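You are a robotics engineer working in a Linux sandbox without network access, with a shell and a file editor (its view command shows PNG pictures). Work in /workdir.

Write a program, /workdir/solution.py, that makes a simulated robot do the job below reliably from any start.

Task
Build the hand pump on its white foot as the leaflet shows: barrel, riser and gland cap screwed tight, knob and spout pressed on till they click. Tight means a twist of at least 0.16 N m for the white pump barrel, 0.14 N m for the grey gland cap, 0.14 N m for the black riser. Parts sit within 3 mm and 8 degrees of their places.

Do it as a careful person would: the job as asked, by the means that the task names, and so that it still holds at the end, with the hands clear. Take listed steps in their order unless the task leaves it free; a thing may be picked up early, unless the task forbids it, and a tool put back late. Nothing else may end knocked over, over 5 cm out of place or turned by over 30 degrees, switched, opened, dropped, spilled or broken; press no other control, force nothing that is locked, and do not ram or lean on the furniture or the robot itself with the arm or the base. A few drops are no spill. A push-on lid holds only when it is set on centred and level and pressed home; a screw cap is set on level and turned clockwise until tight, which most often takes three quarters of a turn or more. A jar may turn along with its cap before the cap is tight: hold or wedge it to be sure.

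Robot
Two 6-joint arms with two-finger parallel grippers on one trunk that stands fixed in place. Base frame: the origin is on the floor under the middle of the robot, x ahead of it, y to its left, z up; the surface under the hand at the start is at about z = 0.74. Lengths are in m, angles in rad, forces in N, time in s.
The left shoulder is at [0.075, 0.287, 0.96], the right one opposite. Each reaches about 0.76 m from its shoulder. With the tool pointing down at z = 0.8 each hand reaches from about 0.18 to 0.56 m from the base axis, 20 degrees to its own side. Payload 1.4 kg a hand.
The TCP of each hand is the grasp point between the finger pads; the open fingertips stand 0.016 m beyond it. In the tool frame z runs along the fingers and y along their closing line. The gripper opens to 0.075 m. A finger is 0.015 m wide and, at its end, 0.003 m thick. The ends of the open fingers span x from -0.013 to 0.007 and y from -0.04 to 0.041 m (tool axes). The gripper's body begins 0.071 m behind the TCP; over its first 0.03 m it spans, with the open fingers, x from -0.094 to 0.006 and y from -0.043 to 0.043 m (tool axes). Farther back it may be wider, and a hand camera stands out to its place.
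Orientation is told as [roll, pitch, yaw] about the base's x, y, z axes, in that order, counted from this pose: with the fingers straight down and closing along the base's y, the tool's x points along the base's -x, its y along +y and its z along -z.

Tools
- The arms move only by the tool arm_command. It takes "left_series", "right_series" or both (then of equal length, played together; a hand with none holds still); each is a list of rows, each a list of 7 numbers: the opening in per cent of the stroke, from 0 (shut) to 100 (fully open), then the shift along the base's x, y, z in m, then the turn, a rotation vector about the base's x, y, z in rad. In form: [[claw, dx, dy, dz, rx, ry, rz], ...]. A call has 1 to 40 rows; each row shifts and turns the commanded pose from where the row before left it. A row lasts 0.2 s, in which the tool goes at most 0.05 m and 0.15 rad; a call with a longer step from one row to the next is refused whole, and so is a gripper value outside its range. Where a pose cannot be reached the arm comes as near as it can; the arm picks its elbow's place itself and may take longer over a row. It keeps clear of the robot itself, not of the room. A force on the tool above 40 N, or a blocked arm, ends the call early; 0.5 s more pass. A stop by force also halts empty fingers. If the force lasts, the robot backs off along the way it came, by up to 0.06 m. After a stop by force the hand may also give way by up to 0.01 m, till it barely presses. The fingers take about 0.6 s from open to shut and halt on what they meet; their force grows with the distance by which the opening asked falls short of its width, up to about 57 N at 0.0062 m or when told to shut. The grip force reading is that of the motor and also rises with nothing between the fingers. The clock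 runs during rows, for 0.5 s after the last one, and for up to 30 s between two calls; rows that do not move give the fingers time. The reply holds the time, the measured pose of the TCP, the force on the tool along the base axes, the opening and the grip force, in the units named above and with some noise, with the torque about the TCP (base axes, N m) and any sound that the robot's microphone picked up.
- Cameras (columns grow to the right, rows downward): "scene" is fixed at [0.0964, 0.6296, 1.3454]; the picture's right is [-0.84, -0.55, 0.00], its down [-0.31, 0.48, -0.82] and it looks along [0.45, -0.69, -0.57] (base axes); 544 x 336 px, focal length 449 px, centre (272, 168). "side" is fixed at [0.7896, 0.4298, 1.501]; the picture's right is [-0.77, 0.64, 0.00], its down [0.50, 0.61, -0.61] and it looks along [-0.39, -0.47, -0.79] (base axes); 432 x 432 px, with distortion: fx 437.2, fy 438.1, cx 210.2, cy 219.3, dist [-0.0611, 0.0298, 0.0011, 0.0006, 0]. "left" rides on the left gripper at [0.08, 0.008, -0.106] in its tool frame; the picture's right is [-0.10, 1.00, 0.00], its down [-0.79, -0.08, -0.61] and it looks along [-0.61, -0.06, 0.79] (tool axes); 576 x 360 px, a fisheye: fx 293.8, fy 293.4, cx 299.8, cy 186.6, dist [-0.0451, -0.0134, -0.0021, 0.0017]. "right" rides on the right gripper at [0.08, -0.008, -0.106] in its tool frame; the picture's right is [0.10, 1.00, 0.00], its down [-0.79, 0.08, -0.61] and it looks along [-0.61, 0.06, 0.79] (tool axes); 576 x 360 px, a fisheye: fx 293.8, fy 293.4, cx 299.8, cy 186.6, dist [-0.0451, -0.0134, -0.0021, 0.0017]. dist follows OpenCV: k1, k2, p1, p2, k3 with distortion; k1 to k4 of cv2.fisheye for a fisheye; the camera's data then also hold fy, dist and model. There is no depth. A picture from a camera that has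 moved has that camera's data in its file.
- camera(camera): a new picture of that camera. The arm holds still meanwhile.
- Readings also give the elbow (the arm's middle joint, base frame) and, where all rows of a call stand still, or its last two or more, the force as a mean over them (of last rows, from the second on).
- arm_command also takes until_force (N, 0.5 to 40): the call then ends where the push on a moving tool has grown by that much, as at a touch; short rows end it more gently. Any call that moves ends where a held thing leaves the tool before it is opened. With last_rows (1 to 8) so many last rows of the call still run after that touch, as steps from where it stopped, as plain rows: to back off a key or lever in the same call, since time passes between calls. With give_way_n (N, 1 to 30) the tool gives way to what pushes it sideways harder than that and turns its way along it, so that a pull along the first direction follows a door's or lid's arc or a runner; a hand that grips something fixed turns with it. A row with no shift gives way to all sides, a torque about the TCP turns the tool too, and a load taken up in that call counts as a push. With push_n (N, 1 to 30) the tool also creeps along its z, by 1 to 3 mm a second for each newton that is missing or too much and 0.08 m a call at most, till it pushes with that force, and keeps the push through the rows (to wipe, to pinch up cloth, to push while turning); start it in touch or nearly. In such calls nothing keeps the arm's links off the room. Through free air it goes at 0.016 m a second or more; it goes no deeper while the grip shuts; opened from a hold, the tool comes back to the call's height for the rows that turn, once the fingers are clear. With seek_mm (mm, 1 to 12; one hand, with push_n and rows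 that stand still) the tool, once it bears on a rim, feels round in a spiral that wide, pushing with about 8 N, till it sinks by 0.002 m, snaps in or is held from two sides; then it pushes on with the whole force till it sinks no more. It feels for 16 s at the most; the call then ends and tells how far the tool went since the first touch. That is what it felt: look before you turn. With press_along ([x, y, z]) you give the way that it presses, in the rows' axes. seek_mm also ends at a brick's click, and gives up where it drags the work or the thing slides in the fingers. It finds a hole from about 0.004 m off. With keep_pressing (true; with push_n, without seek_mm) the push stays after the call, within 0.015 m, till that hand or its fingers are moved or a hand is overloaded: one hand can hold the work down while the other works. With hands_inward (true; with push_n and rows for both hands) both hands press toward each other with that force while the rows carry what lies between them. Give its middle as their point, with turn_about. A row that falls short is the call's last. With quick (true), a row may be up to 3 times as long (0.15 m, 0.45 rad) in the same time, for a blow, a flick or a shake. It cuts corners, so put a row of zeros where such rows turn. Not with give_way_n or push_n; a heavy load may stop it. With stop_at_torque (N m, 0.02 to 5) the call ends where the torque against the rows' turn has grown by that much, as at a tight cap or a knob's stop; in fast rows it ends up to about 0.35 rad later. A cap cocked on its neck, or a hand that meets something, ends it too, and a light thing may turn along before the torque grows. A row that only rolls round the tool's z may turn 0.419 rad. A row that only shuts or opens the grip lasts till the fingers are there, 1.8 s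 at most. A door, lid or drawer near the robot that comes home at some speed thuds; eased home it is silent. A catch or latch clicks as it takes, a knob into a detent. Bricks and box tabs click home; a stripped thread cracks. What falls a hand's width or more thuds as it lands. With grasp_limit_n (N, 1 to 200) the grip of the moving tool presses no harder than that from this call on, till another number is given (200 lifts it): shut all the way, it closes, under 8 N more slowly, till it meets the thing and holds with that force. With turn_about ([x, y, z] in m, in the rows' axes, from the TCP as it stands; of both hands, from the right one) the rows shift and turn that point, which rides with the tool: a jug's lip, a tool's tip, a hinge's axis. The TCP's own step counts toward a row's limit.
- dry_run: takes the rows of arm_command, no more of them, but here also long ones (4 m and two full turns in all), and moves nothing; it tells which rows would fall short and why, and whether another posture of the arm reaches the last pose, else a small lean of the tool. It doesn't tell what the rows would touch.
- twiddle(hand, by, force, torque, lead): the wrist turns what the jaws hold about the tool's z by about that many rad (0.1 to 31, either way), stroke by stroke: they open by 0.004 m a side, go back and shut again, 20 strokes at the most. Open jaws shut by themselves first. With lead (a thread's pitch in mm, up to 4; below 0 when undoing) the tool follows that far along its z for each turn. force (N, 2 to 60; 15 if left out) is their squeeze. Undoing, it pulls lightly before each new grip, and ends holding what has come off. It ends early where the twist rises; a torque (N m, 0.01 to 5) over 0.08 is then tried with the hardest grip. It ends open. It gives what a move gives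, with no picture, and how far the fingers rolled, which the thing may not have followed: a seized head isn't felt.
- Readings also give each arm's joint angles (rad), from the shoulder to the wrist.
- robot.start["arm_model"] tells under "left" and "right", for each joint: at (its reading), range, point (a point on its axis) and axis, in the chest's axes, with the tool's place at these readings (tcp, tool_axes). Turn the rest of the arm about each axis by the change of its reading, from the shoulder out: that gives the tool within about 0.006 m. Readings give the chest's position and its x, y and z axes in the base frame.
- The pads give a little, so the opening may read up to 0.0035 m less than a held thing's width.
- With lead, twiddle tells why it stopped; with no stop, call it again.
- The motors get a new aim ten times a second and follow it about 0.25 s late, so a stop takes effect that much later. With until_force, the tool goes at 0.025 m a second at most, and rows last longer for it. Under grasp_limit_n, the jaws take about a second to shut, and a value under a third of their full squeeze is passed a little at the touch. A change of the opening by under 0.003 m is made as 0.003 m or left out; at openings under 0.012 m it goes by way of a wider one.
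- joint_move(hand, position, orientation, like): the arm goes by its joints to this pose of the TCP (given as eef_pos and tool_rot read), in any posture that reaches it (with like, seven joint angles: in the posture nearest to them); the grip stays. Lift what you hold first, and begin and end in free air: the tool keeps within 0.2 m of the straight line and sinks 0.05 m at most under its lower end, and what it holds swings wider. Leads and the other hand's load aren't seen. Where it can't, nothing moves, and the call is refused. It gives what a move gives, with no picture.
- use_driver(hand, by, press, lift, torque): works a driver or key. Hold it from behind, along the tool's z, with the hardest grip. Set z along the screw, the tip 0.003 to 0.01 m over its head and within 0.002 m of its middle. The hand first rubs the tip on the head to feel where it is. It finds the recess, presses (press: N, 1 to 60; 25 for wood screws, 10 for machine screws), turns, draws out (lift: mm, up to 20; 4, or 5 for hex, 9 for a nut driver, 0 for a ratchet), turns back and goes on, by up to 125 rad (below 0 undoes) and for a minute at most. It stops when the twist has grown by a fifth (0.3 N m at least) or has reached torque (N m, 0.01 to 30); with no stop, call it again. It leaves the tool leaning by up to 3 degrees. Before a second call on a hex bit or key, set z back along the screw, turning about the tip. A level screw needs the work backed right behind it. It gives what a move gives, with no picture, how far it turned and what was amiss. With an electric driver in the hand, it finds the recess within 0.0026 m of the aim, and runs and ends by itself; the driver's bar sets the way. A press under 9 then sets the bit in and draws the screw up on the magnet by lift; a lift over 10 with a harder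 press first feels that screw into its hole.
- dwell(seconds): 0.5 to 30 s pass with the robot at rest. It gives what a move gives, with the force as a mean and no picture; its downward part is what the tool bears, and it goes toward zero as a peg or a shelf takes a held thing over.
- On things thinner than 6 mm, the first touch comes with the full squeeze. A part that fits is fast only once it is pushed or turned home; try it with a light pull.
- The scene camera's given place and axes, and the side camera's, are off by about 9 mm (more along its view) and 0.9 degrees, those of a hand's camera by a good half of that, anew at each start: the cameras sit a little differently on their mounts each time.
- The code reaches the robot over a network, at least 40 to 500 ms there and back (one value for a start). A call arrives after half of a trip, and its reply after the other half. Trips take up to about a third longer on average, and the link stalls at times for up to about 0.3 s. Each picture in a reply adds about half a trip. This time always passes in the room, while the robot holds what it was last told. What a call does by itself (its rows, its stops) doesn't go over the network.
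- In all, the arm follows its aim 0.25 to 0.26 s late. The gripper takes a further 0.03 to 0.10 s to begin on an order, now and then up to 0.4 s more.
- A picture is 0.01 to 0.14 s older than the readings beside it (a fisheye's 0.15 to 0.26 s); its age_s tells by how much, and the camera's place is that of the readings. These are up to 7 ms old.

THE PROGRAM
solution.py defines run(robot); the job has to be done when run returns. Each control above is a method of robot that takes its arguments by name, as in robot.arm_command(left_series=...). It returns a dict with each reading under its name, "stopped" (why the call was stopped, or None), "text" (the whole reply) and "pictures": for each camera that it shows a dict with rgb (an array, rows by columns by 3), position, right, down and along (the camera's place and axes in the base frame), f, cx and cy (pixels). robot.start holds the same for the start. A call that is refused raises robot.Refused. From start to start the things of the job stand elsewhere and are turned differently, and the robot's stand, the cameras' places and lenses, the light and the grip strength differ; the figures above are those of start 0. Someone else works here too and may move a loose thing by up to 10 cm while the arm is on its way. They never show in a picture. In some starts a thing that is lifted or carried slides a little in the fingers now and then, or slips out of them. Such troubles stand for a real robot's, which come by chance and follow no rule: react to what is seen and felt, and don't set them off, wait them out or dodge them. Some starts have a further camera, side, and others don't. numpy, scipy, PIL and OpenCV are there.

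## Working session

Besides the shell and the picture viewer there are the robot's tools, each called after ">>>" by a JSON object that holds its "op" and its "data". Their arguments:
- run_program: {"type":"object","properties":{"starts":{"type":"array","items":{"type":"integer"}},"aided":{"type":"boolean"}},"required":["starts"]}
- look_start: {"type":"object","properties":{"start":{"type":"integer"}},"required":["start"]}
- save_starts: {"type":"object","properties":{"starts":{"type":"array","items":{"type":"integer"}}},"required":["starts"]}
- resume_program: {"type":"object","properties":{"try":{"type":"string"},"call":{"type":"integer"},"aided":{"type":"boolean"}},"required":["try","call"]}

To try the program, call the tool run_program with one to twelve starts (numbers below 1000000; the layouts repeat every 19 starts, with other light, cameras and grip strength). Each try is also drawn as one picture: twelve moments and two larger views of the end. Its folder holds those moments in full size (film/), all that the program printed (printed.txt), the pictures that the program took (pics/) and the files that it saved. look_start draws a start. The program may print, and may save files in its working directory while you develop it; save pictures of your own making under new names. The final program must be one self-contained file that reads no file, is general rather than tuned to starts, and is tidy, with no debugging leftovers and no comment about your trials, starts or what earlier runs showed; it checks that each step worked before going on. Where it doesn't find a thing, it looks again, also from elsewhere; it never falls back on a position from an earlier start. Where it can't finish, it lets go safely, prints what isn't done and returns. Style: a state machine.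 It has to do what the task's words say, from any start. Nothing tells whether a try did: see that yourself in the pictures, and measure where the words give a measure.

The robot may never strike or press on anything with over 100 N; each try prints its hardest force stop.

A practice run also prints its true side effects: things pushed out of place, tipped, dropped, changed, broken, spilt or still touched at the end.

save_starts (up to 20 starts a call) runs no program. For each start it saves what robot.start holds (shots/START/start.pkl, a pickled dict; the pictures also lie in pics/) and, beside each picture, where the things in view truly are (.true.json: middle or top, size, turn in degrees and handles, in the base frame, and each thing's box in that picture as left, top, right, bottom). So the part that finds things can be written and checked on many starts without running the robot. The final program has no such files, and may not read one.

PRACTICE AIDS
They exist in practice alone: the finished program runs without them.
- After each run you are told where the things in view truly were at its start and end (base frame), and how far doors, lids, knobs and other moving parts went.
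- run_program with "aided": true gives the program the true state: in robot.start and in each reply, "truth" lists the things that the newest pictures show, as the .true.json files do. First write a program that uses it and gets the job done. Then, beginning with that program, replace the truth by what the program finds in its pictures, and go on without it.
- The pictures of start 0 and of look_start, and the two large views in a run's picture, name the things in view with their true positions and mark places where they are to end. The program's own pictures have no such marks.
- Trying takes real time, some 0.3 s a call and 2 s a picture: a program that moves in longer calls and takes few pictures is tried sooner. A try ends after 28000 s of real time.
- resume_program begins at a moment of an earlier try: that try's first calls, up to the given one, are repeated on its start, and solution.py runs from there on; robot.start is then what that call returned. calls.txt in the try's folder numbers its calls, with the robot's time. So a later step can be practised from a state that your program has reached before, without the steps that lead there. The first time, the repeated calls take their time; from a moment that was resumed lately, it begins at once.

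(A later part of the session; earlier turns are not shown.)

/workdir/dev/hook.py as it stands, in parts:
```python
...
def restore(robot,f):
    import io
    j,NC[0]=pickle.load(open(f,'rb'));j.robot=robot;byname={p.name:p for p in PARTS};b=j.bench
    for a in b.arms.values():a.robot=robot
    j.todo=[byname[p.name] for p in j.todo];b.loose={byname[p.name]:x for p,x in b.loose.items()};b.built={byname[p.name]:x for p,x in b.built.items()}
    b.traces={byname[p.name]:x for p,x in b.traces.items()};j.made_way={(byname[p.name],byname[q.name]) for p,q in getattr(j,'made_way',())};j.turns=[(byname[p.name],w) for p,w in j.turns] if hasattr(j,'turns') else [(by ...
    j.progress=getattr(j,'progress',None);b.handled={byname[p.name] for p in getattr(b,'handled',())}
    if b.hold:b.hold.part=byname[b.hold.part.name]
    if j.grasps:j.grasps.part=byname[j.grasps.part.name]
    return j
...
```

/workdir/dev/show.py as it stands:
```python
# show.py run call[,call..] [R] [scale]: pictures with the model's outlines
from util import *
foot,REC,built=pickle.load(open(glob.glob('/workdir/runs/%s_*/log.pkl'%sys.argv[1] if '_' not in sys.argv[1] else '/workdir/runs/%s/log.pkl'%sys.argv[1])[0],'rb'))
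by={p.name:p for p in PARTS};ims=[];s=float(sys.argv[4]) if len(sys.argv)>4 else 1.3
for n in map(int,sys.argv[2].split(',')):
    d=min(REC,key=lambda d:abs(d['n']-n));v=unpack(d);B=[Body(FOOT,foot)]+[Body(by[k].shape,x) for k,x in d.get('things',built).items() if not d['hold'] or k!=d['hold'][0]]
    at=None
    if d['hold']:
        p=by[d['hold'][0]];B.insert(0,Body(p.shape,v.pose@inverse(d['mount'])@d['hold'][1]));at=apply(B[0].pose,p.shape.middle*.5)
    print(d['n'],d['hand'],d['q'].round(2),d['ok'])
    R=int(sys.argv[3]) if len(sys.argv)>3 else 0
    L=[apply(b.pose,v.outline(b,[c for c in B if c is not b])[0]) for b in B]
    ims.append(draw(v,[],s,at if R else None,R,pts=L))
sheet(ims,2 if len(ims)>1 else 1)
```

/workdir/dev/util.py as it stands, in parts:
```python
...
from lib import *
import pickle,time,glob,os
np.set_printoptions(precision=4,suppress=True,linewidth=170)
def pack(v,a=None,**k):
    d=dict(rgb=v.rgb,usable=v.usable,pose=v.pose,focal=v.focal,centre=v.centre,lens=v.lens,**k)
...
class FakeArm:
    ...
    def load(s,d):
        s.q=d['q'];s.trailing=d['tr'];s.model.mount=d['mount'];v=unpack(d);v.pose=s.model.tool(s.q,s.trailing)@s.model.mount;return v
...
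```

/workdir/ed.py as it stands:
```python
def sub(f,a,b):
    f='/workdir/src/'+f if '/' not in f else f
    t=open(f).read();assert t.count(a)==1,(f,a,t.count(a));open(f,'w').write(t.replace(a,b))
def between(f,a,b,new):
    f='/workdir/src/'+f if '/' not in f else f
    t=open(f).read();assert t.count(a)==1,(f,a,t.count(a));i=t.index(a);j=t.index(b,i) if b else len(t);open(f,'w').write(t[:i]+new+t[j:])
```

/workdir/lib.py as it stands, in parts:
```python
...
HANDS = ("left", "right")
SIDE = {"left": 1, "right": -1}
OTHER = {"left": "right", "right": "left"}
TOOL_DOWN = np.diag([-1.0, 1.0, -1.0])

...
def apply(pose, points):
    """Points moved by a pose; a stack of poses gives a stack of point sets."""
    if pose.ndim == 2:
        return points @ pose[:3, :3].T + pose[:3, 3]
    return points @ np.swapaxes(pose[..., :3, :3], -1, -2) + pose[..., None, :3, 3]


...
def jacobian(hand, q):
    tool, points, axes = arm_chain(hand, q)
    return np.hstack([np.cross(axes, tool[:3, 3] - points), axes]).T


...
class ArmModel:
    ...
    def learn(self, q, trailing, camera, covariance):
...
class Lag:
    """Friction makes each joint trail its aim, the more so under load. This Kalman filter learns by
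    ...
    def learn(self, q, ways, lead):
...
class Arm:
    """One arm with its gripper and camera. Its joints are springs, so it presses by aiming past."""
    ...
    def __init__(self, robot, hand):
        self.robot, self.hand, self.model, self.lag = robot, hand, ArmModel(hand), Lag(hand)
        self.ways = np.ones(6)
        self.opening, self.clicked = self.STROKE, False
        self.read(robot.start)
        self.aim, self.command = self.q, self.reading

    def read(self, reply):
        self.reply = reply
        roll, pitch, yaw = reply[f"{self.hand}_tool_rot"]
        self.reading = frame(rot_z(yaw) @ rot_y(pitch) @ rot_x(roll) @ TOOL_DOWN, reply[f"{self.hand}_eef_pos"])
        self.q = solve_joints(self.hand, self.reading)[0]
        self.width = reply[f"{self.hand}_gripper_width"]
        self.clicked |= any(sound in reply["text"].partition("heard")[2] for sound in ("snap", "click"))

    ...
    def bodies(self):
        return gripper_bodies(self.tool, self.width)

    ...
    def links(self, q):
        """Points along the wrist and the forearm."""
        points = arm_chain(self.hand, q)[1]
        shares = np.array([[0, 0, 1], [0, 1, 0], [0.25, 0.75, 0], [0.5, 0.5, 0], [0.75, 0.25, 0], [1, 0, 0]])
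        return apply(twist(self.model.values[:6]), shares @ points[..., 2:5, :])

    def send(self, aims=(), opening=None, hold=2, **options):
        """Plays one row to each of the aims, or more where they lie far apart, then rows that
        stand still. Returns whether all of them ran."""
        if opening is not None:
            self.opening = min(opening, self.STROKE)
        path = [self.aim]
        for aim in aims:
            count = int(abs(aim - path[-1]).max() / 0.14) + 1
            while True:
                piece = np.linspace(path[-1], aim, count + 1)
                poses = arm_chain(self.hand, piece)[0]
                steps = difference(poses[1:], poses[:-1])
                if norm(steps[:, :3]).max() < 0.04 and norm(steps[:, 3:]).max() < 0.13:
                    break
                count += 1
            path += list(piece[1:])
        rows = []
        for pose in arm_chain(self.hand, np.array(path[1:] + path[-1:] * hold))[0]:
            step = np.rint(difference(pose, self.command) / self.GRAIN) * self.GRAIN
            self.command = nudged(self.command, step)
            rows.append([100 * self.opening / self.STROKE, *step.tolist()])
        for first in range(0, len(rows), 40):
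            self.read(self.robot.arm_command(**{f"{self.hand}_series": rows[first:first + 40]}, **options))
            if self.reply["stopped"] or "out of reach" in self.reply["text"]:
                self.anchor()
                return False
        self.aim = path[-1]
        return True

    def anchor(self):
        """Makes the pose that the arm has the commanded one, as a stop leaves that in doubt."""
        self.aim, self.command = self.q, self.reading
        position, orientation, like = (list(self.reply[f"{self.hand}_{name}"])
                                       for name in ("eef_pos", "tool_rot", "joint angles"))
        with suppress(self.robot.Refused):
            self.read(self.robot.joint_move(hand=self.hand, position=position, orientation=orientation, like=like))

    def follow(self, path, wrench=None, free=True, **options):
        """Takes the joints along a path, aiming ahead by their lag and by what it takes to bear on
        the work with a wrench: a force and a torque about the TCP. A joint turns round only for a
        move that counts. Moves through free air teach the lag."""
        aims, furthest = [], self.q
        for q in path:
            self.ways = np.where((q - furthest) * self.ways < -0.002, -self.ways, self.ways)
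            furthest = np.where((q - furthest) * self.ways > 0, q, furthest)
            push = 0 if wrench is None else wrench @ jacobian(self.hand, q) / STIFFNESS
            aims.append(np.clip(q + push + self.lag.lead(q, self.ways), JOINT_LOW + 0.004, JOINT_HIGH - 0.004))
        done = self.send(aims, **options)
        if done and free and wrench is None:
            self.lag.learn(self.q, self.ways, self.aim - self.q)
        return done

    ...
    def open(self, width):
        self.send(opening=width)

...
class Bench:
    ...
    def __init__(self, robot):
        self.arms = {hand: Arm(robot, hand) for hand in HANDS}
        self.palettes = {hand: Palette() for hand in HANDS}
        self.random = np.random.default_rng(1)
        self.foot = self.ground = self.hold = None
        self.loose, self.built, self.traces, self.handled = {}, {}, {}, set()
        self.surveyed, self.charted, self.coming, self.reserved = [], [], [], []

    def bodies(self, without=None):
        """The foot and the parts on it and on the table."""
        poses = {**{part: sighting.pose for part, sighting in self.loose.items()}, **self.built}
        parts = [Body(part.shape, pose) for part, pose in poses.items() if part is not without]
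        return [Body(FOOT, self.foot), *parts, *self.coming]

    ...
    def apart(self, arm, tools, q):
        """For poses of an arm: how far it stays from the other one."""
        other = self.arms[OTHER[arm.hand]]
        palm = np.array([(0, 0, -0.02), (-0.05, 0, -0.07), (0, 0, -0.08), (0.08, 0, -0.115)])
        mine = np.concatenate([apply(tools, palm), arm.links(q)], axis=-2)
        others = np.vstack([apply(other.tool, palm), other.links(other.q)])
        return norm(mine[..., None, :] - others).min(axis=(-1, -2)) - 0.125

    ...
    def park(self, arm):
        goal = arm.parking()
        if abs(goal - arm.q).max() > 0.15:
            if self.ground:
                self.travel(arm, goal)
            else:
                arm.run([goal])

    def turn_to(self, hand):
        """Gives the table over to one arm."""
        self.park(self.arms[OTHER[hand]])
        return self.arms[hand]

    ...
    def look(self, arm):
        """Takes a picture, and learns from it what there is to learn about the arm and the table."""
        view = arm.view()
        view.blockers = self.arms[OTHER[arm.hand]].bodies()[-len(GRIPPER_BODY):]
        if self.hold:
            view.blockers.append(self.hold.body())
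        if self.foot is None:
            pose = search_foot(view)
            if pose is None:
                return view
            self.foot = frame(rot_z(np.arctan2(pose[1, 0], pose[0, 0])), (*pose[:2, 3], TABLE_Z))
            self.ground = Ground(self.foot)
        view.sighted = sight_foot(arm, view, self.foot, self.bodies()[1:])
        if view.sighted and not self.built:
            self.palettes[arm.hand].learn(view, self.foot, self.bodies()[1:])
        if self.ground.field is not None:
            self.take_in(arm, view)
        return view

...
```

```bash
cd /workdir && s(){ echo "== $1"; awk -F'[][]' -v a=$2 -v b=$3 '$2>=a && $2<=b' runs/$1/log.txt | cut -c1-200; }; s 052_start207 695 765; s 052_start203 735 814; python dev/show.py 052_start207 699,710,721,732
```

```text
== 052_start207
[695]   built 0.80 169 [  0.3   0.1 142. ] [ 1.1 -0.3] yaw -179
[695] CK 8
[695] APPROACH spout  |r t70 z38 ->seat
[702]   settle [ 2.2  1.8 -2.5] 
[703]   straight [ 5.6  2.6 -5.1]
[704]   straight [ 5.7  2.5 -3.9]
[704] TROUBLE the fingers met something 
[704] RECOVER spout 
[707]   straight [ 7.4 -0.1 -2.8]
[707] APPROACH spout  |r t90 z44 ->93(0.47,-0.16) |r t70 z43 ->seat
[713]   settle [ 2.   2.1 -1.2] 
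[714]   straight [ 6.2  2.8 -4.3]
[715]   straight [ 4.8  3.3 -4.3]
[715] TROUBLE the fingers met something 
[715] RECOVER spout 
[718]   straight [ 6.8 -0.2 -3.7]
[718] APPROACH spout  |r t90 z55 ->93(0.47,-0.16) |r t70 z43 ->seat
[724]   settle [ 2.6  0.2 -1.3] 
[725]   straight [ 5.8  2.  -3.9]
[726]   straight [ 6.4  2.4 -2.6]
[726] TROUBLE the fingers met something 
[726] RECOVER spout 
[729]   straight [ 5.2  0.5 -2.7]
[729] APPROACH spout  |r t70 z38 ->seat
[735]   settle [ 2.9  1.1 -1.2] 
[736]   straight [ 5.9  3.5 -3.2]
[737]   straight [ 2.6  2.3 -3.5]
[739]   straight [ 5.1  1.9 -1.4]
[740]   straight [ 4.7  1.5 -0.8]
[741]   grip 38 17.8 34
[742]   straight [ 4.4 -0.2 -1.4]
[743]   hold 0.583 [ 0.8 -0.  -0.5  1.5  0.7 -1. ] foot [True]
[743] SET_IN spout  |r t69 z33 ->seat
[749]   hold 0.625 [-0.3 -0.2  0.2 -0.4  0.1 -0.5] foot [True, True]
[749]   lowest 2
[749]   opening [0.53 0.36]
[753]   settle [ 0.6 -1.   1.4] [ 1.6 -1.  88.6] [-0.9 -0.1]
[755]   push 4 [-0.3 -1.8 78.3] [-0.7  0.2] [4.1 2.  2.1]
[755]   in [-0.3 -1.8 78.3] [-0.7  0.2]
[757]   push 4 [ 2.7 -0.3 77.7] [ 0.6 -0.7] [-6.1 -0.9  5.6]
[761]   settle [ 0.7  0.1 -0.3] [ 1.6  0.1 86.9] [-1.  -0.1]
[762]   in [-0.7 -0.7 79.1] [-0.5 -0.7]
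[764]   push 4 [ 1.  -1.  65.5] [-0.3  0.4] [-3.5  1.6  5.6]
== 052_start203
[738]   hold 0.534 [ 0.5 -1.1 -1.3 -4.5  2.3  1.8] foot [False, True]
[738] SET_IN spout  |r t82 z46 ->seat
[743]   hold 0.534 [ 0.2 -0.  -1.   1.7 -0.7  0.3] foot [False, True]
[743]   lowest 2
[743]   opening [-0.09 -0.26]
[746]   settle [ 0.1 -0.3 -0.1] [-0.  -0.5 87.2] [-0.1 -0. ]
[747]   in [-0.1  0.2 76.4] [-0.2 -0.4]
[749]   push 4 [ 0.2  0.8 66.3] [ 0.3 -0.1] [-4.1 -2.2  5. ]
[752]   straight [ 1.6 -0.5 -2.5]
[752] VERIFY spout 
[753]   built 0.64 129 [ 0.5 -1.1 65.8] [-1.5  1.2] yaw 117
[756]   built 0.64 257 [ 0.3 -1.  66.7] [-0.3  1.7] yaw 119
[756] SWIVEL spout 
[761]   settle [-0.8 -0.6 -0.2] 
[762]   stroke left tilt 42 arc 49 w 11 op 28 z 151
[763]   grip 38 11 33.9
[767]    tw -7 -5 -1 -6
[770] VERIFY spout 
[771]   built 0.61 125 [ 1.3 -0.1 68.5] [-2.3  1.2] yaw 169
[773]   built 0.64 271 [ 1.3 -0.2 68. ] [-2.4  1.2] yaw 169
[773] NOTE it isn't home
[773] SWIVEL spout 
[779]   settle [ 1.  -1.8 -1.3] 
[780]   straight [ 0.3  0.3 -3.8]
[780]   stroke right tilt 32 arc 11 w 11 op 34 z 152
[781]   grip 38 11.4 34
[782]    tw -7
[785]   straight [ 1.8 -3.9 -1.7]
[785] VERIFY spout 
[786]   built 0.61 105 [-0.2  0.7 69.3] [-2.6 -0.1] yaw 172
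[788]   built 0.60 232 [ 0.2 -0.  68.1] [-2.3  0.6] yaw 173
[788] NOTE it isn't home
[788] SWIVEL spout 
[792]   straight [-2.2  2.7 -1.7]
[792]   stroke right tilt 22 arc 7 w 11 op 34 z 152
[793]   grip 38 11 34.2
[794]    tw -9
[797]   straight [ 0.4 -2.7 -1.4]
[797] VERIFY spout 
[798]   built 0.63 91 [-0.9 -0.7 66. ] [-1.   1.8] yaw -178
[800]   built 0.62 222 [ 0.1 -0.5 65.5] [-1.8  1.6] yaw -178
[800] NOTE it isn't home
[800] PRESS spout 
[804]   straight [-1.7  1.9 -0.3]
[804]   stroke right tilt 30 arc -1 w 11 op 34 z 153
[805]   grip 200 11 51
[806]   push 10  [-3.8 -1.2 10.1]
[807]   SOUND heard: snap
[807]   push 15  [ 2.9  1.2 11.7]
[810]   straight [ 1.1 -2.5 -1.2]
[810] VERIFY spout 
[811]   built 0.60 85 [-0.5  0.  67.6] [ 0.2 -0.3] yaw -179
[813]   built 0.55 215 [-0.4 -0.2 64.7] [0.7 0.3] yaw -178
[813] FINISH spout 
[814] END todo 0
[814] cpu 159 rss 587
698 right [-0.02 -0.01  2.55  0.11  1.56 -0.07] True
709 right [-0.04  0.26  2.21  0.53  1.55 -0.09] True
720 right [-0.04  0.21  2.26  0.52  1.55 -0.07] True
731 right [-0.03 -0.04  2.57  0.11  1.56 -0.06] True
```

View /workdir/v/a.png

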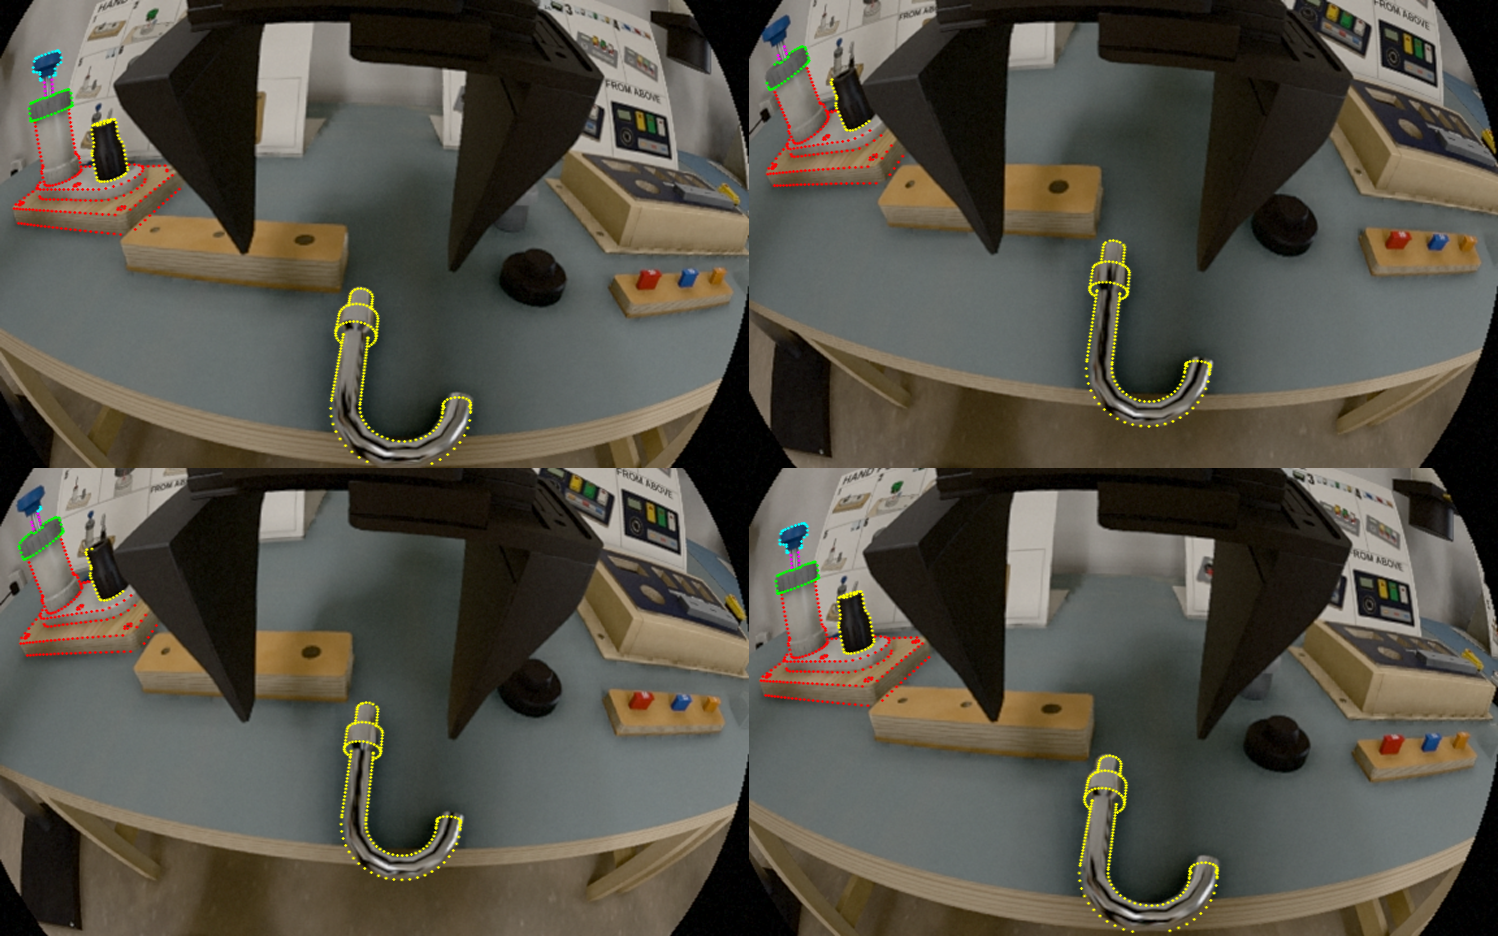

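```bash
cd /workdir && cat > dev/q7.py <<'E'
from util import *
L=pickle.load(open('/workdir/runs/%s/lags.pkl'%sys.argv[1],'rb'));a,b=int(sys.argv[2]),int(sys.argv[3])
F={h:Lag(h) for h in HANDS};last={h:None for h in HANDS}
for h,n,q,w,lead,hold in L:
    f=F[h]
    if hold!=last[h]: f.load(0.25 if hold else 0);last[h]=hold
    if a<=n<=b:
        m=lead-f.lead(q,w);print(n,h[0],q.round(2),w.astype(int),'lead',(lead*1e3).round(),'miss',(m*1e3).round(),'mm',(jacobian(h,q)[:3]@m*-1e3).round(1))
    f.learn(q,w,lead)
print((F['right'].values*1e3).round(1))
E
cd dev; python q7.py 052_start207 640 750
```

```text
644 r [ 0.6   0.89  1.06  0.79  1.16 -0.96] [-1  1 -1  1 -1 -1] lead [ -7.  30. -23.  16. -14. -14.] miss [ 0.  2. -4.  2.  1. -1.] mm [-0.3 -0.2  0.2]
647 r [ 0.55  0.8   1.02  0.95  1.14 -1.01] [-1 -1 -1  1 -1 -1] lead [ -7. -40. -12.  11. -13. -12.] miss [ 0. -5. 10. -5.  2.  2.] mm [0.9 0.6 0.5]
649 r [0.83 0.66 1.13 0.84 1.98 0.32] [ 1 -1  1 -1  1  1] lead [  6. -35.  14. -17.  11.  11.] miss [-3. -1.  2. -2. -5. -1.] mm [-0.4  0.4  0.1]
651 r [-0.22  0.04  1.57  1.26  1.54 -0.3 ] [-1 -1  1  1 -1 -1] lead [ -8. -23.  15.  13. -14. -11.] miss [ 1.  0.  3. -2. -1.  3.] mm [-0.2 -0.4  0.8]
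652 l [0.32 0.61 1.76 0.28 1.59 0.06] [ 1  1  1 -1  1  1] lead [  4.  24.   6. -20.  13.  13.] miss [-3.  2. -8.  1. -0. -4.] mm [-2.7 -0.8 -1.3]
654 l [0.31 0.73 1.42 0.68 1.51 0.41] [-1  1 -1  1 -1  1] lead [ -5.  27. -21.  19. -12.  19.] miss [ 1.  1. -3.  2. -2.  3.] mm [ 0.   0.8 -0.1]
656 l [ 0.28  0.91  1.04  1.16  1.52 -1.28] [-1  1 -1 -1  1 -1] lead [ -3.  34.  -4.  -7.  12. -11.] miss [ 3.  7. 13.  7. -0.  2.] mm [ 6.3 -0.1  6.2]
659 l [0.24 0.6  1.78 0.19 1.92 1.06] [-1  1 -1 -1 -1 -1] lead [ -6.  22. -21. -21.  -8. -15.] miss [ 0. -2. -2. -2.  2. -3.] mm [-1.4  0.1 -1.8]
661 l [ 0.13  0.54  2.18 -0.43  1.47 -0.08] [-1 -1  1 -1 -1 -1] lead [ -9. -30.  16. -25. -14. -16.] miss [-3. -2.  4. -0. -4. -3.] mm [ 1.2 -1.3  0.5]
664 l [ 0.14  0.66  2.08 -0.44  1.47 -0.08] [ 1  1 -1 -1 -1 -1] lead [  4.  19. -15. -24.  -9. -11.] miss [-2. -2.  1.  2.  2.  3.] mm [ 0.1 -1.1 -0.3]
666 l [ 0.15  0.77  1.95 -0.42  1.48 -0.07] [ 1  1 -1  1  1  1] lead [  8.  25. -22.  22.  12.  12.] miss [ 2.  4. -7.  6.  1. -4.] mm [-0.6  0.8  0.6]
668 l [ 0.14  0.63  1.98 -0.3   1.47 -0.07] [-1 -1  1  1 -1  1] lead [ -3. -33.  13.  15. -10.  13.] miss [ 3. -1.  2.  1.  1. -2.] mm [0.9 1.2 0.2]
670 l [0.58 0.39 1.74 0.16 1.59 0.03] [ 1  1 -1 -1  1  1] lead [  3.  22. -21. -18.   9.  14.] miss [-3.  2.  1.  9. -4. -1.] mm [ 1.  -2.   2.4]
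672 r [ 0.33  0.43  1.35  0.81  0.97 -0.7 ] [ 1  1 -1 -1 -1 -1] lead [  7.  24. -25. -17. -18. -16.] miss [-1.  3. -4.  3. -2. -3.] mm [-0.4  0.1 -0.1]
674 r [-0.22  0.04  1.57  1.25  1.54 -0.29] [-1 -1  1  1  1  1] lead [-12. -24.  15.  16.  10.  10.] miss [-3. -0.  4.  1. -2. -1.] mm [1.3 0.5 1. ]
675 l [0.58 0.4  1.8  0.08 1.59 0.03] [ 1  1  1 -1  1  1] lead [  8.  23.   6. -16.  14.  15.] miss [ 3.  2. -5.  8.  3. -0.] mm [0.6 0.6 0.2]
676 l [0.58 0.4  1.78 0.09 1.6  0.03] [ 1  1  1 -1  1  1] lead [  7.  20.  21. -30.  12.  18.] miss [ 1. -3. 12. -9.  0.  3.] mm [ 1.7 -0.2  1.9]
677 l [0.58 0.4  1.79 0.09 1.6  0.03] [ 1  1  1 -1  1  1] lead [  4.  21.  17. -28.   8.  15.] miss [-3.  0.  5. -4. -5. -1.] mm [ 0.2 -0.8  1.3]
692 l [0.57 0.22 1.95 0.11 1.58 0.02] [ 1 -1  1  1  1  1] lead [  6. -28.  15.  19.   8.  16.] miss [-0. -2.  3.  1. -3.  1.] mm [ 1.1 -0.1  0.4]
694 l [ 0.4   0.38  1.62  0.61  0.87 -1.74] [-1  1 -1  1 -1 -1] lead [ -6.  20. -19.  19. -17. -20.] miss [ 0. -2.  1.  1. -2. -5.] mm [ 0.4  0.1 -0.6]
696 l [-0.24  0.1   1.51  1.36  1.51 -0.23] [-1  1 -1 -1  1  1] lead [ -4.  12.  -6. -20.  10.   8.] miss [ 3. -6. 14. -7. -0. -5.] mm [1.2 1.  2. ]
697 r [-0.02 -0.01  2.55  0.11  1.56 -0.07] [ 1 -1  1 -1  1  1] lead [ -5. -67.  34.  15.  12.  16.] miss [-11. -43.  20.  30.   1.   6.] mm [ 9.3  2.8 -3.7]
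700 r [-0.02 -0.03  2.57  0.1   1.55 -0.07] [ 1  1  1 -1  1  1] lead [ -2. -27.  30.  18.  21.  23.] miss [ -8. -40.  16.  33.  11.  12.] mm [ 8.8  3.2 -3.5]
701 r [-0.03 -0.04  2.58  0.12  1.55 -0.08] [ 1  1  1 -1  1  1] lead [  1. -23.  29.  11.  20.  21.] miss [ -5. -36.  15.  26.   9.  10.] mm [ 7.4  2.3 -3.1]
702 r [-0.03 -0.05  2.58  0.12  1.55 -0.09] [ 1  1  1 -1  1  1] lead [ -2. -27.  27.  17.  19.  25.] miss [ -8. -39.  13.  31.   9.  14.] mm [ 7.4  2.8 -4. ]
703 r [-0.03  0.1   2.61 -0.06  1.55 -0.08] [-1  1  1 -1  1  1] lead [-12. -22.  26.  12.  18.  25.] miss [ -2. -35.  13.  26.   8.  15.] mm [ 5.7  1.1 -4.2]
704 r [-0.03  0.1   2.61 -0.05  1.55 -0.07] [-1 -1  1  1  1  1] lead [-18. -55.  29.  36.  17.  20.] miss [ -8. -30.  15.  20.   7.   9.] mm [ 6.   2.8 -2.8]
707 r [-0.03 -0.1   2.5   0.25  1.55 -0.07] [-1 -1 -1  1  1  1] lead [-11. -58.  -2.  39.   9.   9.] miss [ -1. -35.  16.  23.  -1.  -1.] mm [ 7.7 -0.  -2.6]
708 r [-0.04  0.26  2.21  0.53  1.55 -0.09] [-1  1 -1  1  1 -1] lead [-10. -15.   5.  26.  21.   1.] miss [ -1. -31.  21.  11.  11.  15.] mm [ 6.4  1.  -4.2]
711 r [-0.04  0.27  2.21  0.54  1.55 -0.08] [ 1  1  1 -1  1  1] lead [  3. -16.  38.  -2.  23.  24.] miss [ -4. -32.  23.   9.  12.  13.] mm [ 6.8  2.2 -4. ]
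712 r [-0.03  0.25  2.22  0.53  1.55 -0.07] [ 1  1  1 -1  1  1] lead [ -1. -15.  33.   3.  20.  18.] miss [ -7. -30.  18.  14.   9.   7.] mm [ 6.4  3.  -4.4]
713 r [-0.04  0.24  2.22  0.55  1.55 -0.08] [ 1  1  1 -1  1  1] lead [ -0. -16.  38.  -4.  24.  24.] miss [ -7. -31.  23.   7.  13.  13.] mm [ 6.5  3.1 -3.7]
714 r [-0.03  0.35  2.25  0.41  1.55 -0.08] [ 1  1  1 -1  1  1] lead [  1. -13.  40.  -6.  24.  30.] miss [ -5. -29.  25.   6.  13.  19.] mm [ 7.   2.5 -3.4]
715 r [-0.03  0.34  2.26  0.41  1.55 -0.07] [-1 -1  1  1  1  1] lead [-11. -52.  31.  24.  23.  24.] miss [ -2. -22.  15.   9.  12.  13.] mm [ 5.   1.7 -3.2]
718 r [-0.03  0.21  2.15  0.64  1.55 -0.09] [-1 -1 -1  1  1 -1] lead [-10. -59.   5.  27.  12.  -3.] miss [ -1. -30.  20.  11.   1.  10.] mm [ 6.9 -0.1 -3.7]
719 r [-0.04  0.21  2.26  0.52  1.55 -0.07] [-1 -1  1 -1  1  1] lead [-13. -41.  35.   2.  20.  22.] miss [ -4. -12.  19.  14.   9.  10.] mm [9.5 1.7 0.8]
722 r [-0.04  0.22  2.26  0.52  1.55 -0.08] [ 1  1  1 -1  1  1] lead [  1. -18.  37.   0.  26.  27.] miss [ -6. -30.  20.  12.  14.  15.] mm [ 6.6  3.1 -3.8]
723 r [-0.04  0.21  2.27  0.52  1.55 -0.08] [ 1  1  1 -1  1  1] lead [  1. -13.  33.   4.  24.  24.] miss [ -5. -25.  16.  15.  12.  12.] mm [ 6.5  2.6 -3.3]
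724 r [-0.04  0.2   2.28  0.53  1.55 -0.08] [ 1  1  1 -1  1  1] lead [  4. -14.  34.   3.  24.  25.] miss [ -2. -25.  17.  14.  13.  12.] mm [ 6.9  1.8 -2.9]
725 r [-0.03  0.31  2.3   0.39  1.55 -0.08] [ 1  1  1 -1  1  1] lead [  4. -15.  39.  -4.  26.  30.] miss [ -3. -26.  21.   8.  14.  18.] mm [ 6.5  2.1 -3. ]
726 r [-0.04  0.31  2.3   0.4   1.55 -0.07] [-1 -1  1  1  1  1] lead [ -7. -54.  41.  17.  26.  25.] miss [  2. -21.  23.   2.  14.  12.] mm [ 6.6  0.9 -1.4]
729 r [-0.04  0.16  2.2   0.63  1.55 -0.08] [-1 -1 -1  1  1 -1] lead [-12. -50.  -4.  32.  13.  -5.] miss [ -4. -17.  10.  16.   0.   7.] mm [ 5.7  0.5 -2.4]
730 r [-0.03 -0.04  2.57  0.11  1.56 -0.06] [ 1 -1  1 -1  1  1] lead [ -1. -59.  29.  14.  18.  25.] miss [ -8. -26.  10.  26.   6.  12.] mm [ 6.7  2.4 -2. ]
733 r [-0.03 -0.05  2.58  0.11  1.55 -0.07] [ 1  1  1 -1  1  1] lead [ -1. -20.  27.  11.  19.  21.] miss [ -8. -22.   9.  23.   7.   8.] mm [ 6.   2.7 -1.4]
734 r [-0.03 -0.05  2.58  0.11  1.55 -0.08] [ 1  1  1 -1  1  1] lead [ -2. -29.  31.  14.  20.  24.] miss [ -8. -30.  12.  25.   8.  10.] mm [ 6.8  2.8 -2.3]
735 r [-0.04 -0.06  2.59  0.11  1.55 -0.08] [ 1  1  1 -1  1  1] lead [ -1. -26.  28.  19.  19.  22.] miss [ -7. -26.   9.  30.   7.   9.] mm [ 7.2  2.5 -1.8]
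736 r [-0.03  0.09  2.62 -0.05  1.55 -0.07] [ 1  1  1 -1  1  1] lead [ -2. -28.  36.   5.  19.  26.] miss [ -7. -29.  16.  17.   7.  12.] mm [ 6.1  2.5 -2.4]
737 r [-0.03  0.08  2.62 -0.05  1.55 -0.07] [-1 -1  1  1  1  1] lead [-11. -60.  30.  30.  18.  25.] miss [ -1. -22.   9.  10.   6.  12.] mm [ 2.8  0.8 -2.7]
739 r [-0.03  0.22  2.64 -0.22  1.55 -0.07] [-1  1  1 -1  1  1] lead [-12. -24.  40.  -5.  23.  21.] miss [ -3. -22.  18.   7.  11.   7.] mm [ 5.6  2.1 -1.5]
740 r [-0.03  0.21  2.65 -0.22  1.56 -0.07] [-1 -1  1  1  1  1] lead [-13. -54.  37.  23.  19.  21.] miss [ -4. -11.  14.   3.   6.   6.] mm [5.1 1.7 0.2]
742 r [-0.04  0.03  2.58  0.02  1.56 -0.07] [-1 -1 -1  1  1  1] lead [-11. -60.  -4.  42.  12.  15.] miss [ -1. -16.   5.  21.  -1.  -1.] mm [ 4.8 -0.2 -1.1]
745 r [0.14 1.06 1.23 0.96 0.39 1.32] [ 1  1 -1  1 -1  1] lead [  5.  11.   8.  53. -34. -26.] miss [ -3.   2.   6.  37. -19. -41.] mm [ 5.8  1.9 -1.6]
747 l [ 0.56  0.33  1.68  0.63  1.18 -0.34] [ 1  1  1 -1 -1 -1] lead [ -2.  24.   9. -11. -17. -16.] miss [-7.  6. -4. 12. -1. -2.] mm [-0.5 -3.3  1.7]
749 l [-0.24  0.1   1.52  1.35  1.51 -0.23] [-1  1 -1 -1  1  1] lead [ -4.  12. -13. -17.  12.  14.] miss [ 3. -5.  6. -2.  2.  0.] mm [0.7 0.9 0.1]
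750 r [0.15 1.1  1.21 0.97 0.38 1.29] [-1  1  1 -1  1 -1] lead [-13.   6.  37.  26.  12. -34.] miss [ -4.  -4.   7.  29.   0. -18.] mm [ 3.6  2.5 -1.1]
[  7.9  10.6  10.6  12.4  12.3  12.7   0.    1.8   1.2   4.5   5.3   0.   -7.4  -2.9   4.6  11.3   2.5  17.5 573.4 -17.4 -67.1   0. ]
```

```bash
cd /workdir && grep -h STOP runs/052_start207/log.txt | cut -c1-250; sed -n 674,698p runs/052_start207/calls.txt | tr '\n' ';'; cat > dev/q8.py <<'E'
from util import *
import re
for d in sorted(glob.glob('/workdir/runs/04[4-9]_*')+glob.glob('/workdir/runs/05*_*')):
    if not os.path.exists(d+'/lags.pkl'): continue
    L=pickle.load(open(d+'/lags.pkl','rb'))
    stops=[(int(m.group(1)),m.group(2)) for m in re.finditer(r'\[(\d+)\] +STOP (.*)',open(d+'/log.txt').read())]
    F={h:Lag(h) for h in HANDS};last={h:None for h in HANDS};prev={h:0 for h in HANDS};M=[]
    for h,n,q,w,lead,hold in L:
        f=F[h]
        if hold!=last[h]: f.load(0.25 if hold else 0);last[h]=hold
        m=jacobian(h,q)@(lead-f.lead(q,w))*-1e3;M.append((h,n,m,prev[h]));prev[h]=n
        f.learn(q,w,lead)
    for i,(h,n,m,p) in enumerate(M):
        s=[t for k,t in stops if p<k<n and OTHER[h] in t]
        if s:
            nxt=np.array([x[2] for x in M[i:] if x[0]==h][:4]).mean(0)
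            print(d[14:],h[0],n,len(s),s[0].split('):')[-1][:22],'first',m[:3].round(1),'mean4',nxt.round(0))
E
cd dev; python q8.py
```

```text
[684]   STOP stopped in row 5 (left hand): the arm was blocked; the commanded pose is now the measured one
[686]   STOP stopped in row 7 (left hand): the arm was blocked; the commanded pose is now the measured one
[688]   STOP stopped in row 9 (left hand): the arm was blocked; the commanded pose is now the measured one
674 1660.2 s arm_command;675 1663.2 s arm_command;676 1665.9 s arm_command;677 1668.6 s arm_command;678 1670.3 s arm_command;679 1672.2 s arm_command;680 1673.7 s arm_command;681 1675.4 s arm_command;682 1676.5 s arm_command;683 1678.2 s arm_command;684 1680.4 s arm_command;685 1681.3 s joint_move;686 1683.9 s arm_command;687 1684.8 s joint_move;688 1687.8 s arm_command;689 1688.8 s joint_move;690 1690.1 s arm_command;691 1691.3 s arm_command;692 1694.5 s arm_command;693 1694.6 s camera;694 1699.8 s arm_command;695 1700.0 s camera;696 1714.3 s arm_command;697 1718.0 s arm_command;698 1718.2 s camera;047_start176 l 487 1  the force on the tool first [-3.2 -0.7 -3.6] mean4 [ 0. -0. -1. -1.  1.  2.]
047_start176 r 707 1  the arm was blocked;  first [ 3.4 -4.7 -2.9] mean4 [  4.  -3.  -3.  -4. -11.  -6.]
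047_start177 l 704 1  the arm was blocked;  first [ 3.8 -1.3 -2.7] mean4 [  5.  -1.  -2.  -3.  -2. -15.]
047_start178 r 741 2  the arm was blocked;  first [-5.   1.2 -3.2] mean4 [-2.  0. -1.  2.  0.  2.]
047_start182 r 307 1  the held thing left t first [ 0.5 -1.6 -3.7] mean4 [ 1. -2. -3. -5. 15. -9.]
048_start179 r 768 2  the arm was blocked;  first [ 2.  -1.2 -4.2] mean4 [ 0. -1. -4. -4. 23. -9.]
048_start184 r 699 2  the arm was blocked;  first [ 2.7  2.  -4. ] mean4 [ 3.  2. -3.  4. -9. 20.]
048_start185 r 352 3  the held thing left t first [2.8 1.2 0. ] mean4 [ 2.  1. -1.  9. -2. -1.]
048_start185 r 753 1  the arm was blocked;  first [ 5.7 -0.2 -0.5] mean4 [  5.   0.  -0.  -4. -13.  14.]
048_start185 r 777 2 ['left hand out of rea first [ 4.6 -0.9 -0. ] mean4 [  4.  -1.  -1.   7. -10.   9.]
048_start198 r 707 2  the arm was blocked;  first [ 0.9 -0.8 -2.9] mean4 [  3.  -1.  -1. -11.  15.  -4.]
049_start185 r 327 1  the held thing left t first [ 1.1 -0.2 -0.2] mean4 [ 1. -1. -0. -3. -3. -6.]
049_start186 r 719 1 ['left hand out of rea first [-0.1 -0.1 -1.5] mean4 [ 1. -1. -1. -2.  2. -0.]
049_start187 r 718 4  the arm was blocked;  first [-1.  -1.9 -0. ] mean4 [-1. -2. -2. -3.  6.  1.]
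049_start204 r 716 1 ['left hand out of rea first [ 0.3 -1.5 -1.2] mean4 [-0. -1. -0. -0. -1.  0.]
050_start191 r 191 1  the held thing left t first [-1.1  1.3  4. ] mean4 [-0.  3.  2.  5. -8.  6.]
050_start192 r 674 3  the arm was blocked;  first [ 1.7 -1.9 -6.3] mean4 [ 2. -2. -6. -7. 11. -9.]
050_start194 r 359 1  the held thing left t first [-2.2 -0.6 -1.1] mean4 [-0. -0. -0. -1. -1. -3.]
050_start194 l 380 1  the held thing left t first [ 3.3 -0.3  1. ] mean4 [ 1.  0.  0. -4. -5. -2.]
050_start194 l 782 4  the arm was blocked;  first [-0.7 -6.1  4.6] mean4 [ -2.  -4.   3.  -5.  -7. -16.]
050_start195 r 692 2  the arm was blocked;  first [ 4.  -3.  -4.2] mean4 [  4.  -3.  -6.  -6.   3. -13.]
051_start196 l 693 2  the arm was blocked;  first [ 4.9 -2.  -2.9] mean4 [  5.  -1.  -2.  -4.  -4. -21.]
051_start197 r 311 1  the held thing left t first [ 1.1 -0.9  0.4] mean4 [ 1.  0. -0.  2. -0. -1.]
051_start197 l 332 1  the held thing left t first [1.5 0.3 2.4] mean4 [ 1.  1.  0.  2. -3.  5.]
051_start197 r 713 2  the arm was blocked;  first [-2.6 -0.5 -1. ] mean4 [-2. -1. -0. -1. 15.  0.]
051_start202 r 330 1  the held thing left t first [-10.5  -4.6 -11. ] mean4 [-3. -1. -3. -5.  6.  2.]
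051_start210 r 897 2  the arm was blocked;  first [1.3 1.6 1.4] mean4 [ 1.  1.  1.  2. -3.  4.]
052_start203 r 721 1  the arm was blocked;  first [ 2.8 -1.3 -3.6] mean4 [ 2. -1. -3.  4. 15. -5.]
052_start206 r 722 3  the arm was blocked;  first [-0.1 -2.  -0.5] mean4 [-1. -2. -2. -2.  8. -0.]
052_start207 r 697 3  the arm was blocked;  first [ 9.3  2.8 -3.7] mean4 [ 8.  3. -4.  2. -7. 21.]
052_start217 r 751 2  the arm was blocked;  first [ 3.9 -1.1 -2.6] mean4 [  3.  -2.  -1. -10.  10. -10.]
```

```bash
cd /workdir && grep -n "OTHER" src/*.py dev/hook.py && cat > e.py <<'E'
from ed import *
between('45_motion.py','''    def anchor(self):''','''    def follow(self''','''    def anchor(self):
        """Makes the poses that both arms have the commanded ones, as a stop leaves these in doubt."""
        for arm in (self, self.other):
            arm.read(self.reply)
            arm.aim, arm.command = arm.q, arm.reading
            position, orientation, like = (list(arm.reply[f"{arm.hand}_{name}"])
                                           for name in ("eef_pos", "tool_rot", "joint angles"))
            with suppress(self.robot.Refused):
                arm.read(self.robot.joint_move(hand=arm.hand, position=position, orientation=orientation, like=like))

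''')
sub('45_motion.py','''        self.ways = np.ones(6)
''','''        self.other, self.ways = None, np.ones(6)
''')
sub('70_bench.py','''        self.arms = {hand: Arm(robot, hand) for hand in HANDS}
''','''        self.arms = {hand: Arm(robot, hand) for hand in HANDS}
        self.arms["left"].other, self.arms["right"].other = self.arms["right"], self.arms["left"]
''')
sub('70_bench.py','''        other = self.arms[OTHER[arm.hand]]
''','')
sub('70_bench.py','''np.vstack([apply(other.tool, palm), other.links(other.q)])''','''np.vstack([apply(arm.other.tool, palm), arm.other.links(arm.other.q)])''')
sub('70_bench.py','''self.park(self.arms[OTHER[hand]])''','''self.park(self.arms[hand].other)''')
sub('70_bench.py','''self.arms[OTHER[arm.hand]].bodies()''','''arm.other.bodies()''')
sub('10_geometry.py','''OTHER = {"left": "right", "right": "left"}
''','')
sub('dev/hook.py','''    for a in b.arms.values():a.robot=robot
''','''    for a in b.arms.values():a.robot=robot;a.other=b.arms[OTHER[a.hand]]
''')
sub('dev/util.py','''import pickle,time,glob,os
''','''import pickle,time,glob,os
OTHER={'left':'right','right':'left'}
''')
E
python e.py; python build.py; grep -n OTHER lib.py; awk 'length>120' lib.py; python -c "import lib"
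```

```text
src/10_geometry.py:25:OTHER = {"left": "right", "right": "left"}
src/70_bench.py:93:        other = self.arms[OTHER[arm.hand]]
src/70_bench.py:138:        self.park(self.arms[OTHER[hand]])
src/70_bench.py:146:        view.blockers = self.arms[OTHER[arm.hand]].bodies()[-len(GRIPPER_BODY):]
```

```bash
cd /workdir && cat > e.py <<'E'
from ed import *
between('45_motion.py','''    def anchor(self):''','''    def follow(self''','''    def anchor(self, reply):
        """Makes the pose that the arm has the commanded one, which a stop of either arm leaves in doubt."""
        self.read(reply)
        self.aim, self.command = self.q, self.reading
        place, turn, like = (list(reply[f"{self.hand}_{name}"]) for name in ("eef_pos", "tool_rot", "joint angles"))
        with suppress(self.robot.Refused):
            self.read(self.robot.joint_move(hand=self.hand, position=place, orientation=turn, like=like))

''')
sub('45_motion.py','''                self.anchor()
''','''                for arm in (self, self.other) if self.reply["stopped"] else (self,):
                    arm.anchor(self.reply)
''')
E
python e.py; python build.py; awk 'length>120' lib.py; python -c "import lib"; grep -n -B6 -A14 "arm.anchor" lib.py
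```

```text
992-            self.command = nudged(self.command, step)
993-            rows.append([100 * self.opening / self.STROKE, *step.tolist()])
994-        for first in range(0, len(rows), 40):
995-            self.read(self.robot.arm_command(**{f"{self.hand}_series": rows[first:first + 40]}, **options))
996-            if self.reply["stopped"] or "out of reach" in self.reply["text"]:
997-                for arm in (self, self.other) if self.reply["stopped"] else (self,):
998:                    arm.anchor(self.reply)
999-                return False
1000-        self.aim = path[-1]
1001-        return True
1002-
1003-    def anchor(self, reply):
1004-        """Makes the pose that the arm has the commanded one, which a stop of either arm leaves in doubt."""
1005-        self.read(reply)
1006-        self.aim, self.command = self.q, self.reading
1007-        place, turn, like = (list(reply[f"{self.hand}_{name}"]) for name in ("eef_pos", "tool_rot", "joint angles"))
1008-        with suppress(self.robot.Refused):
1009-            self.read(self.robot.joint_move(hand=self.hand, position=place, orientation=turn, like=like))
1010-
1011-    def follow(self, path, wrench=None, free=True, **options):
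1012-        """Takes the joints along a path, aiming ahead by their lag and by what it takes to bear on
```

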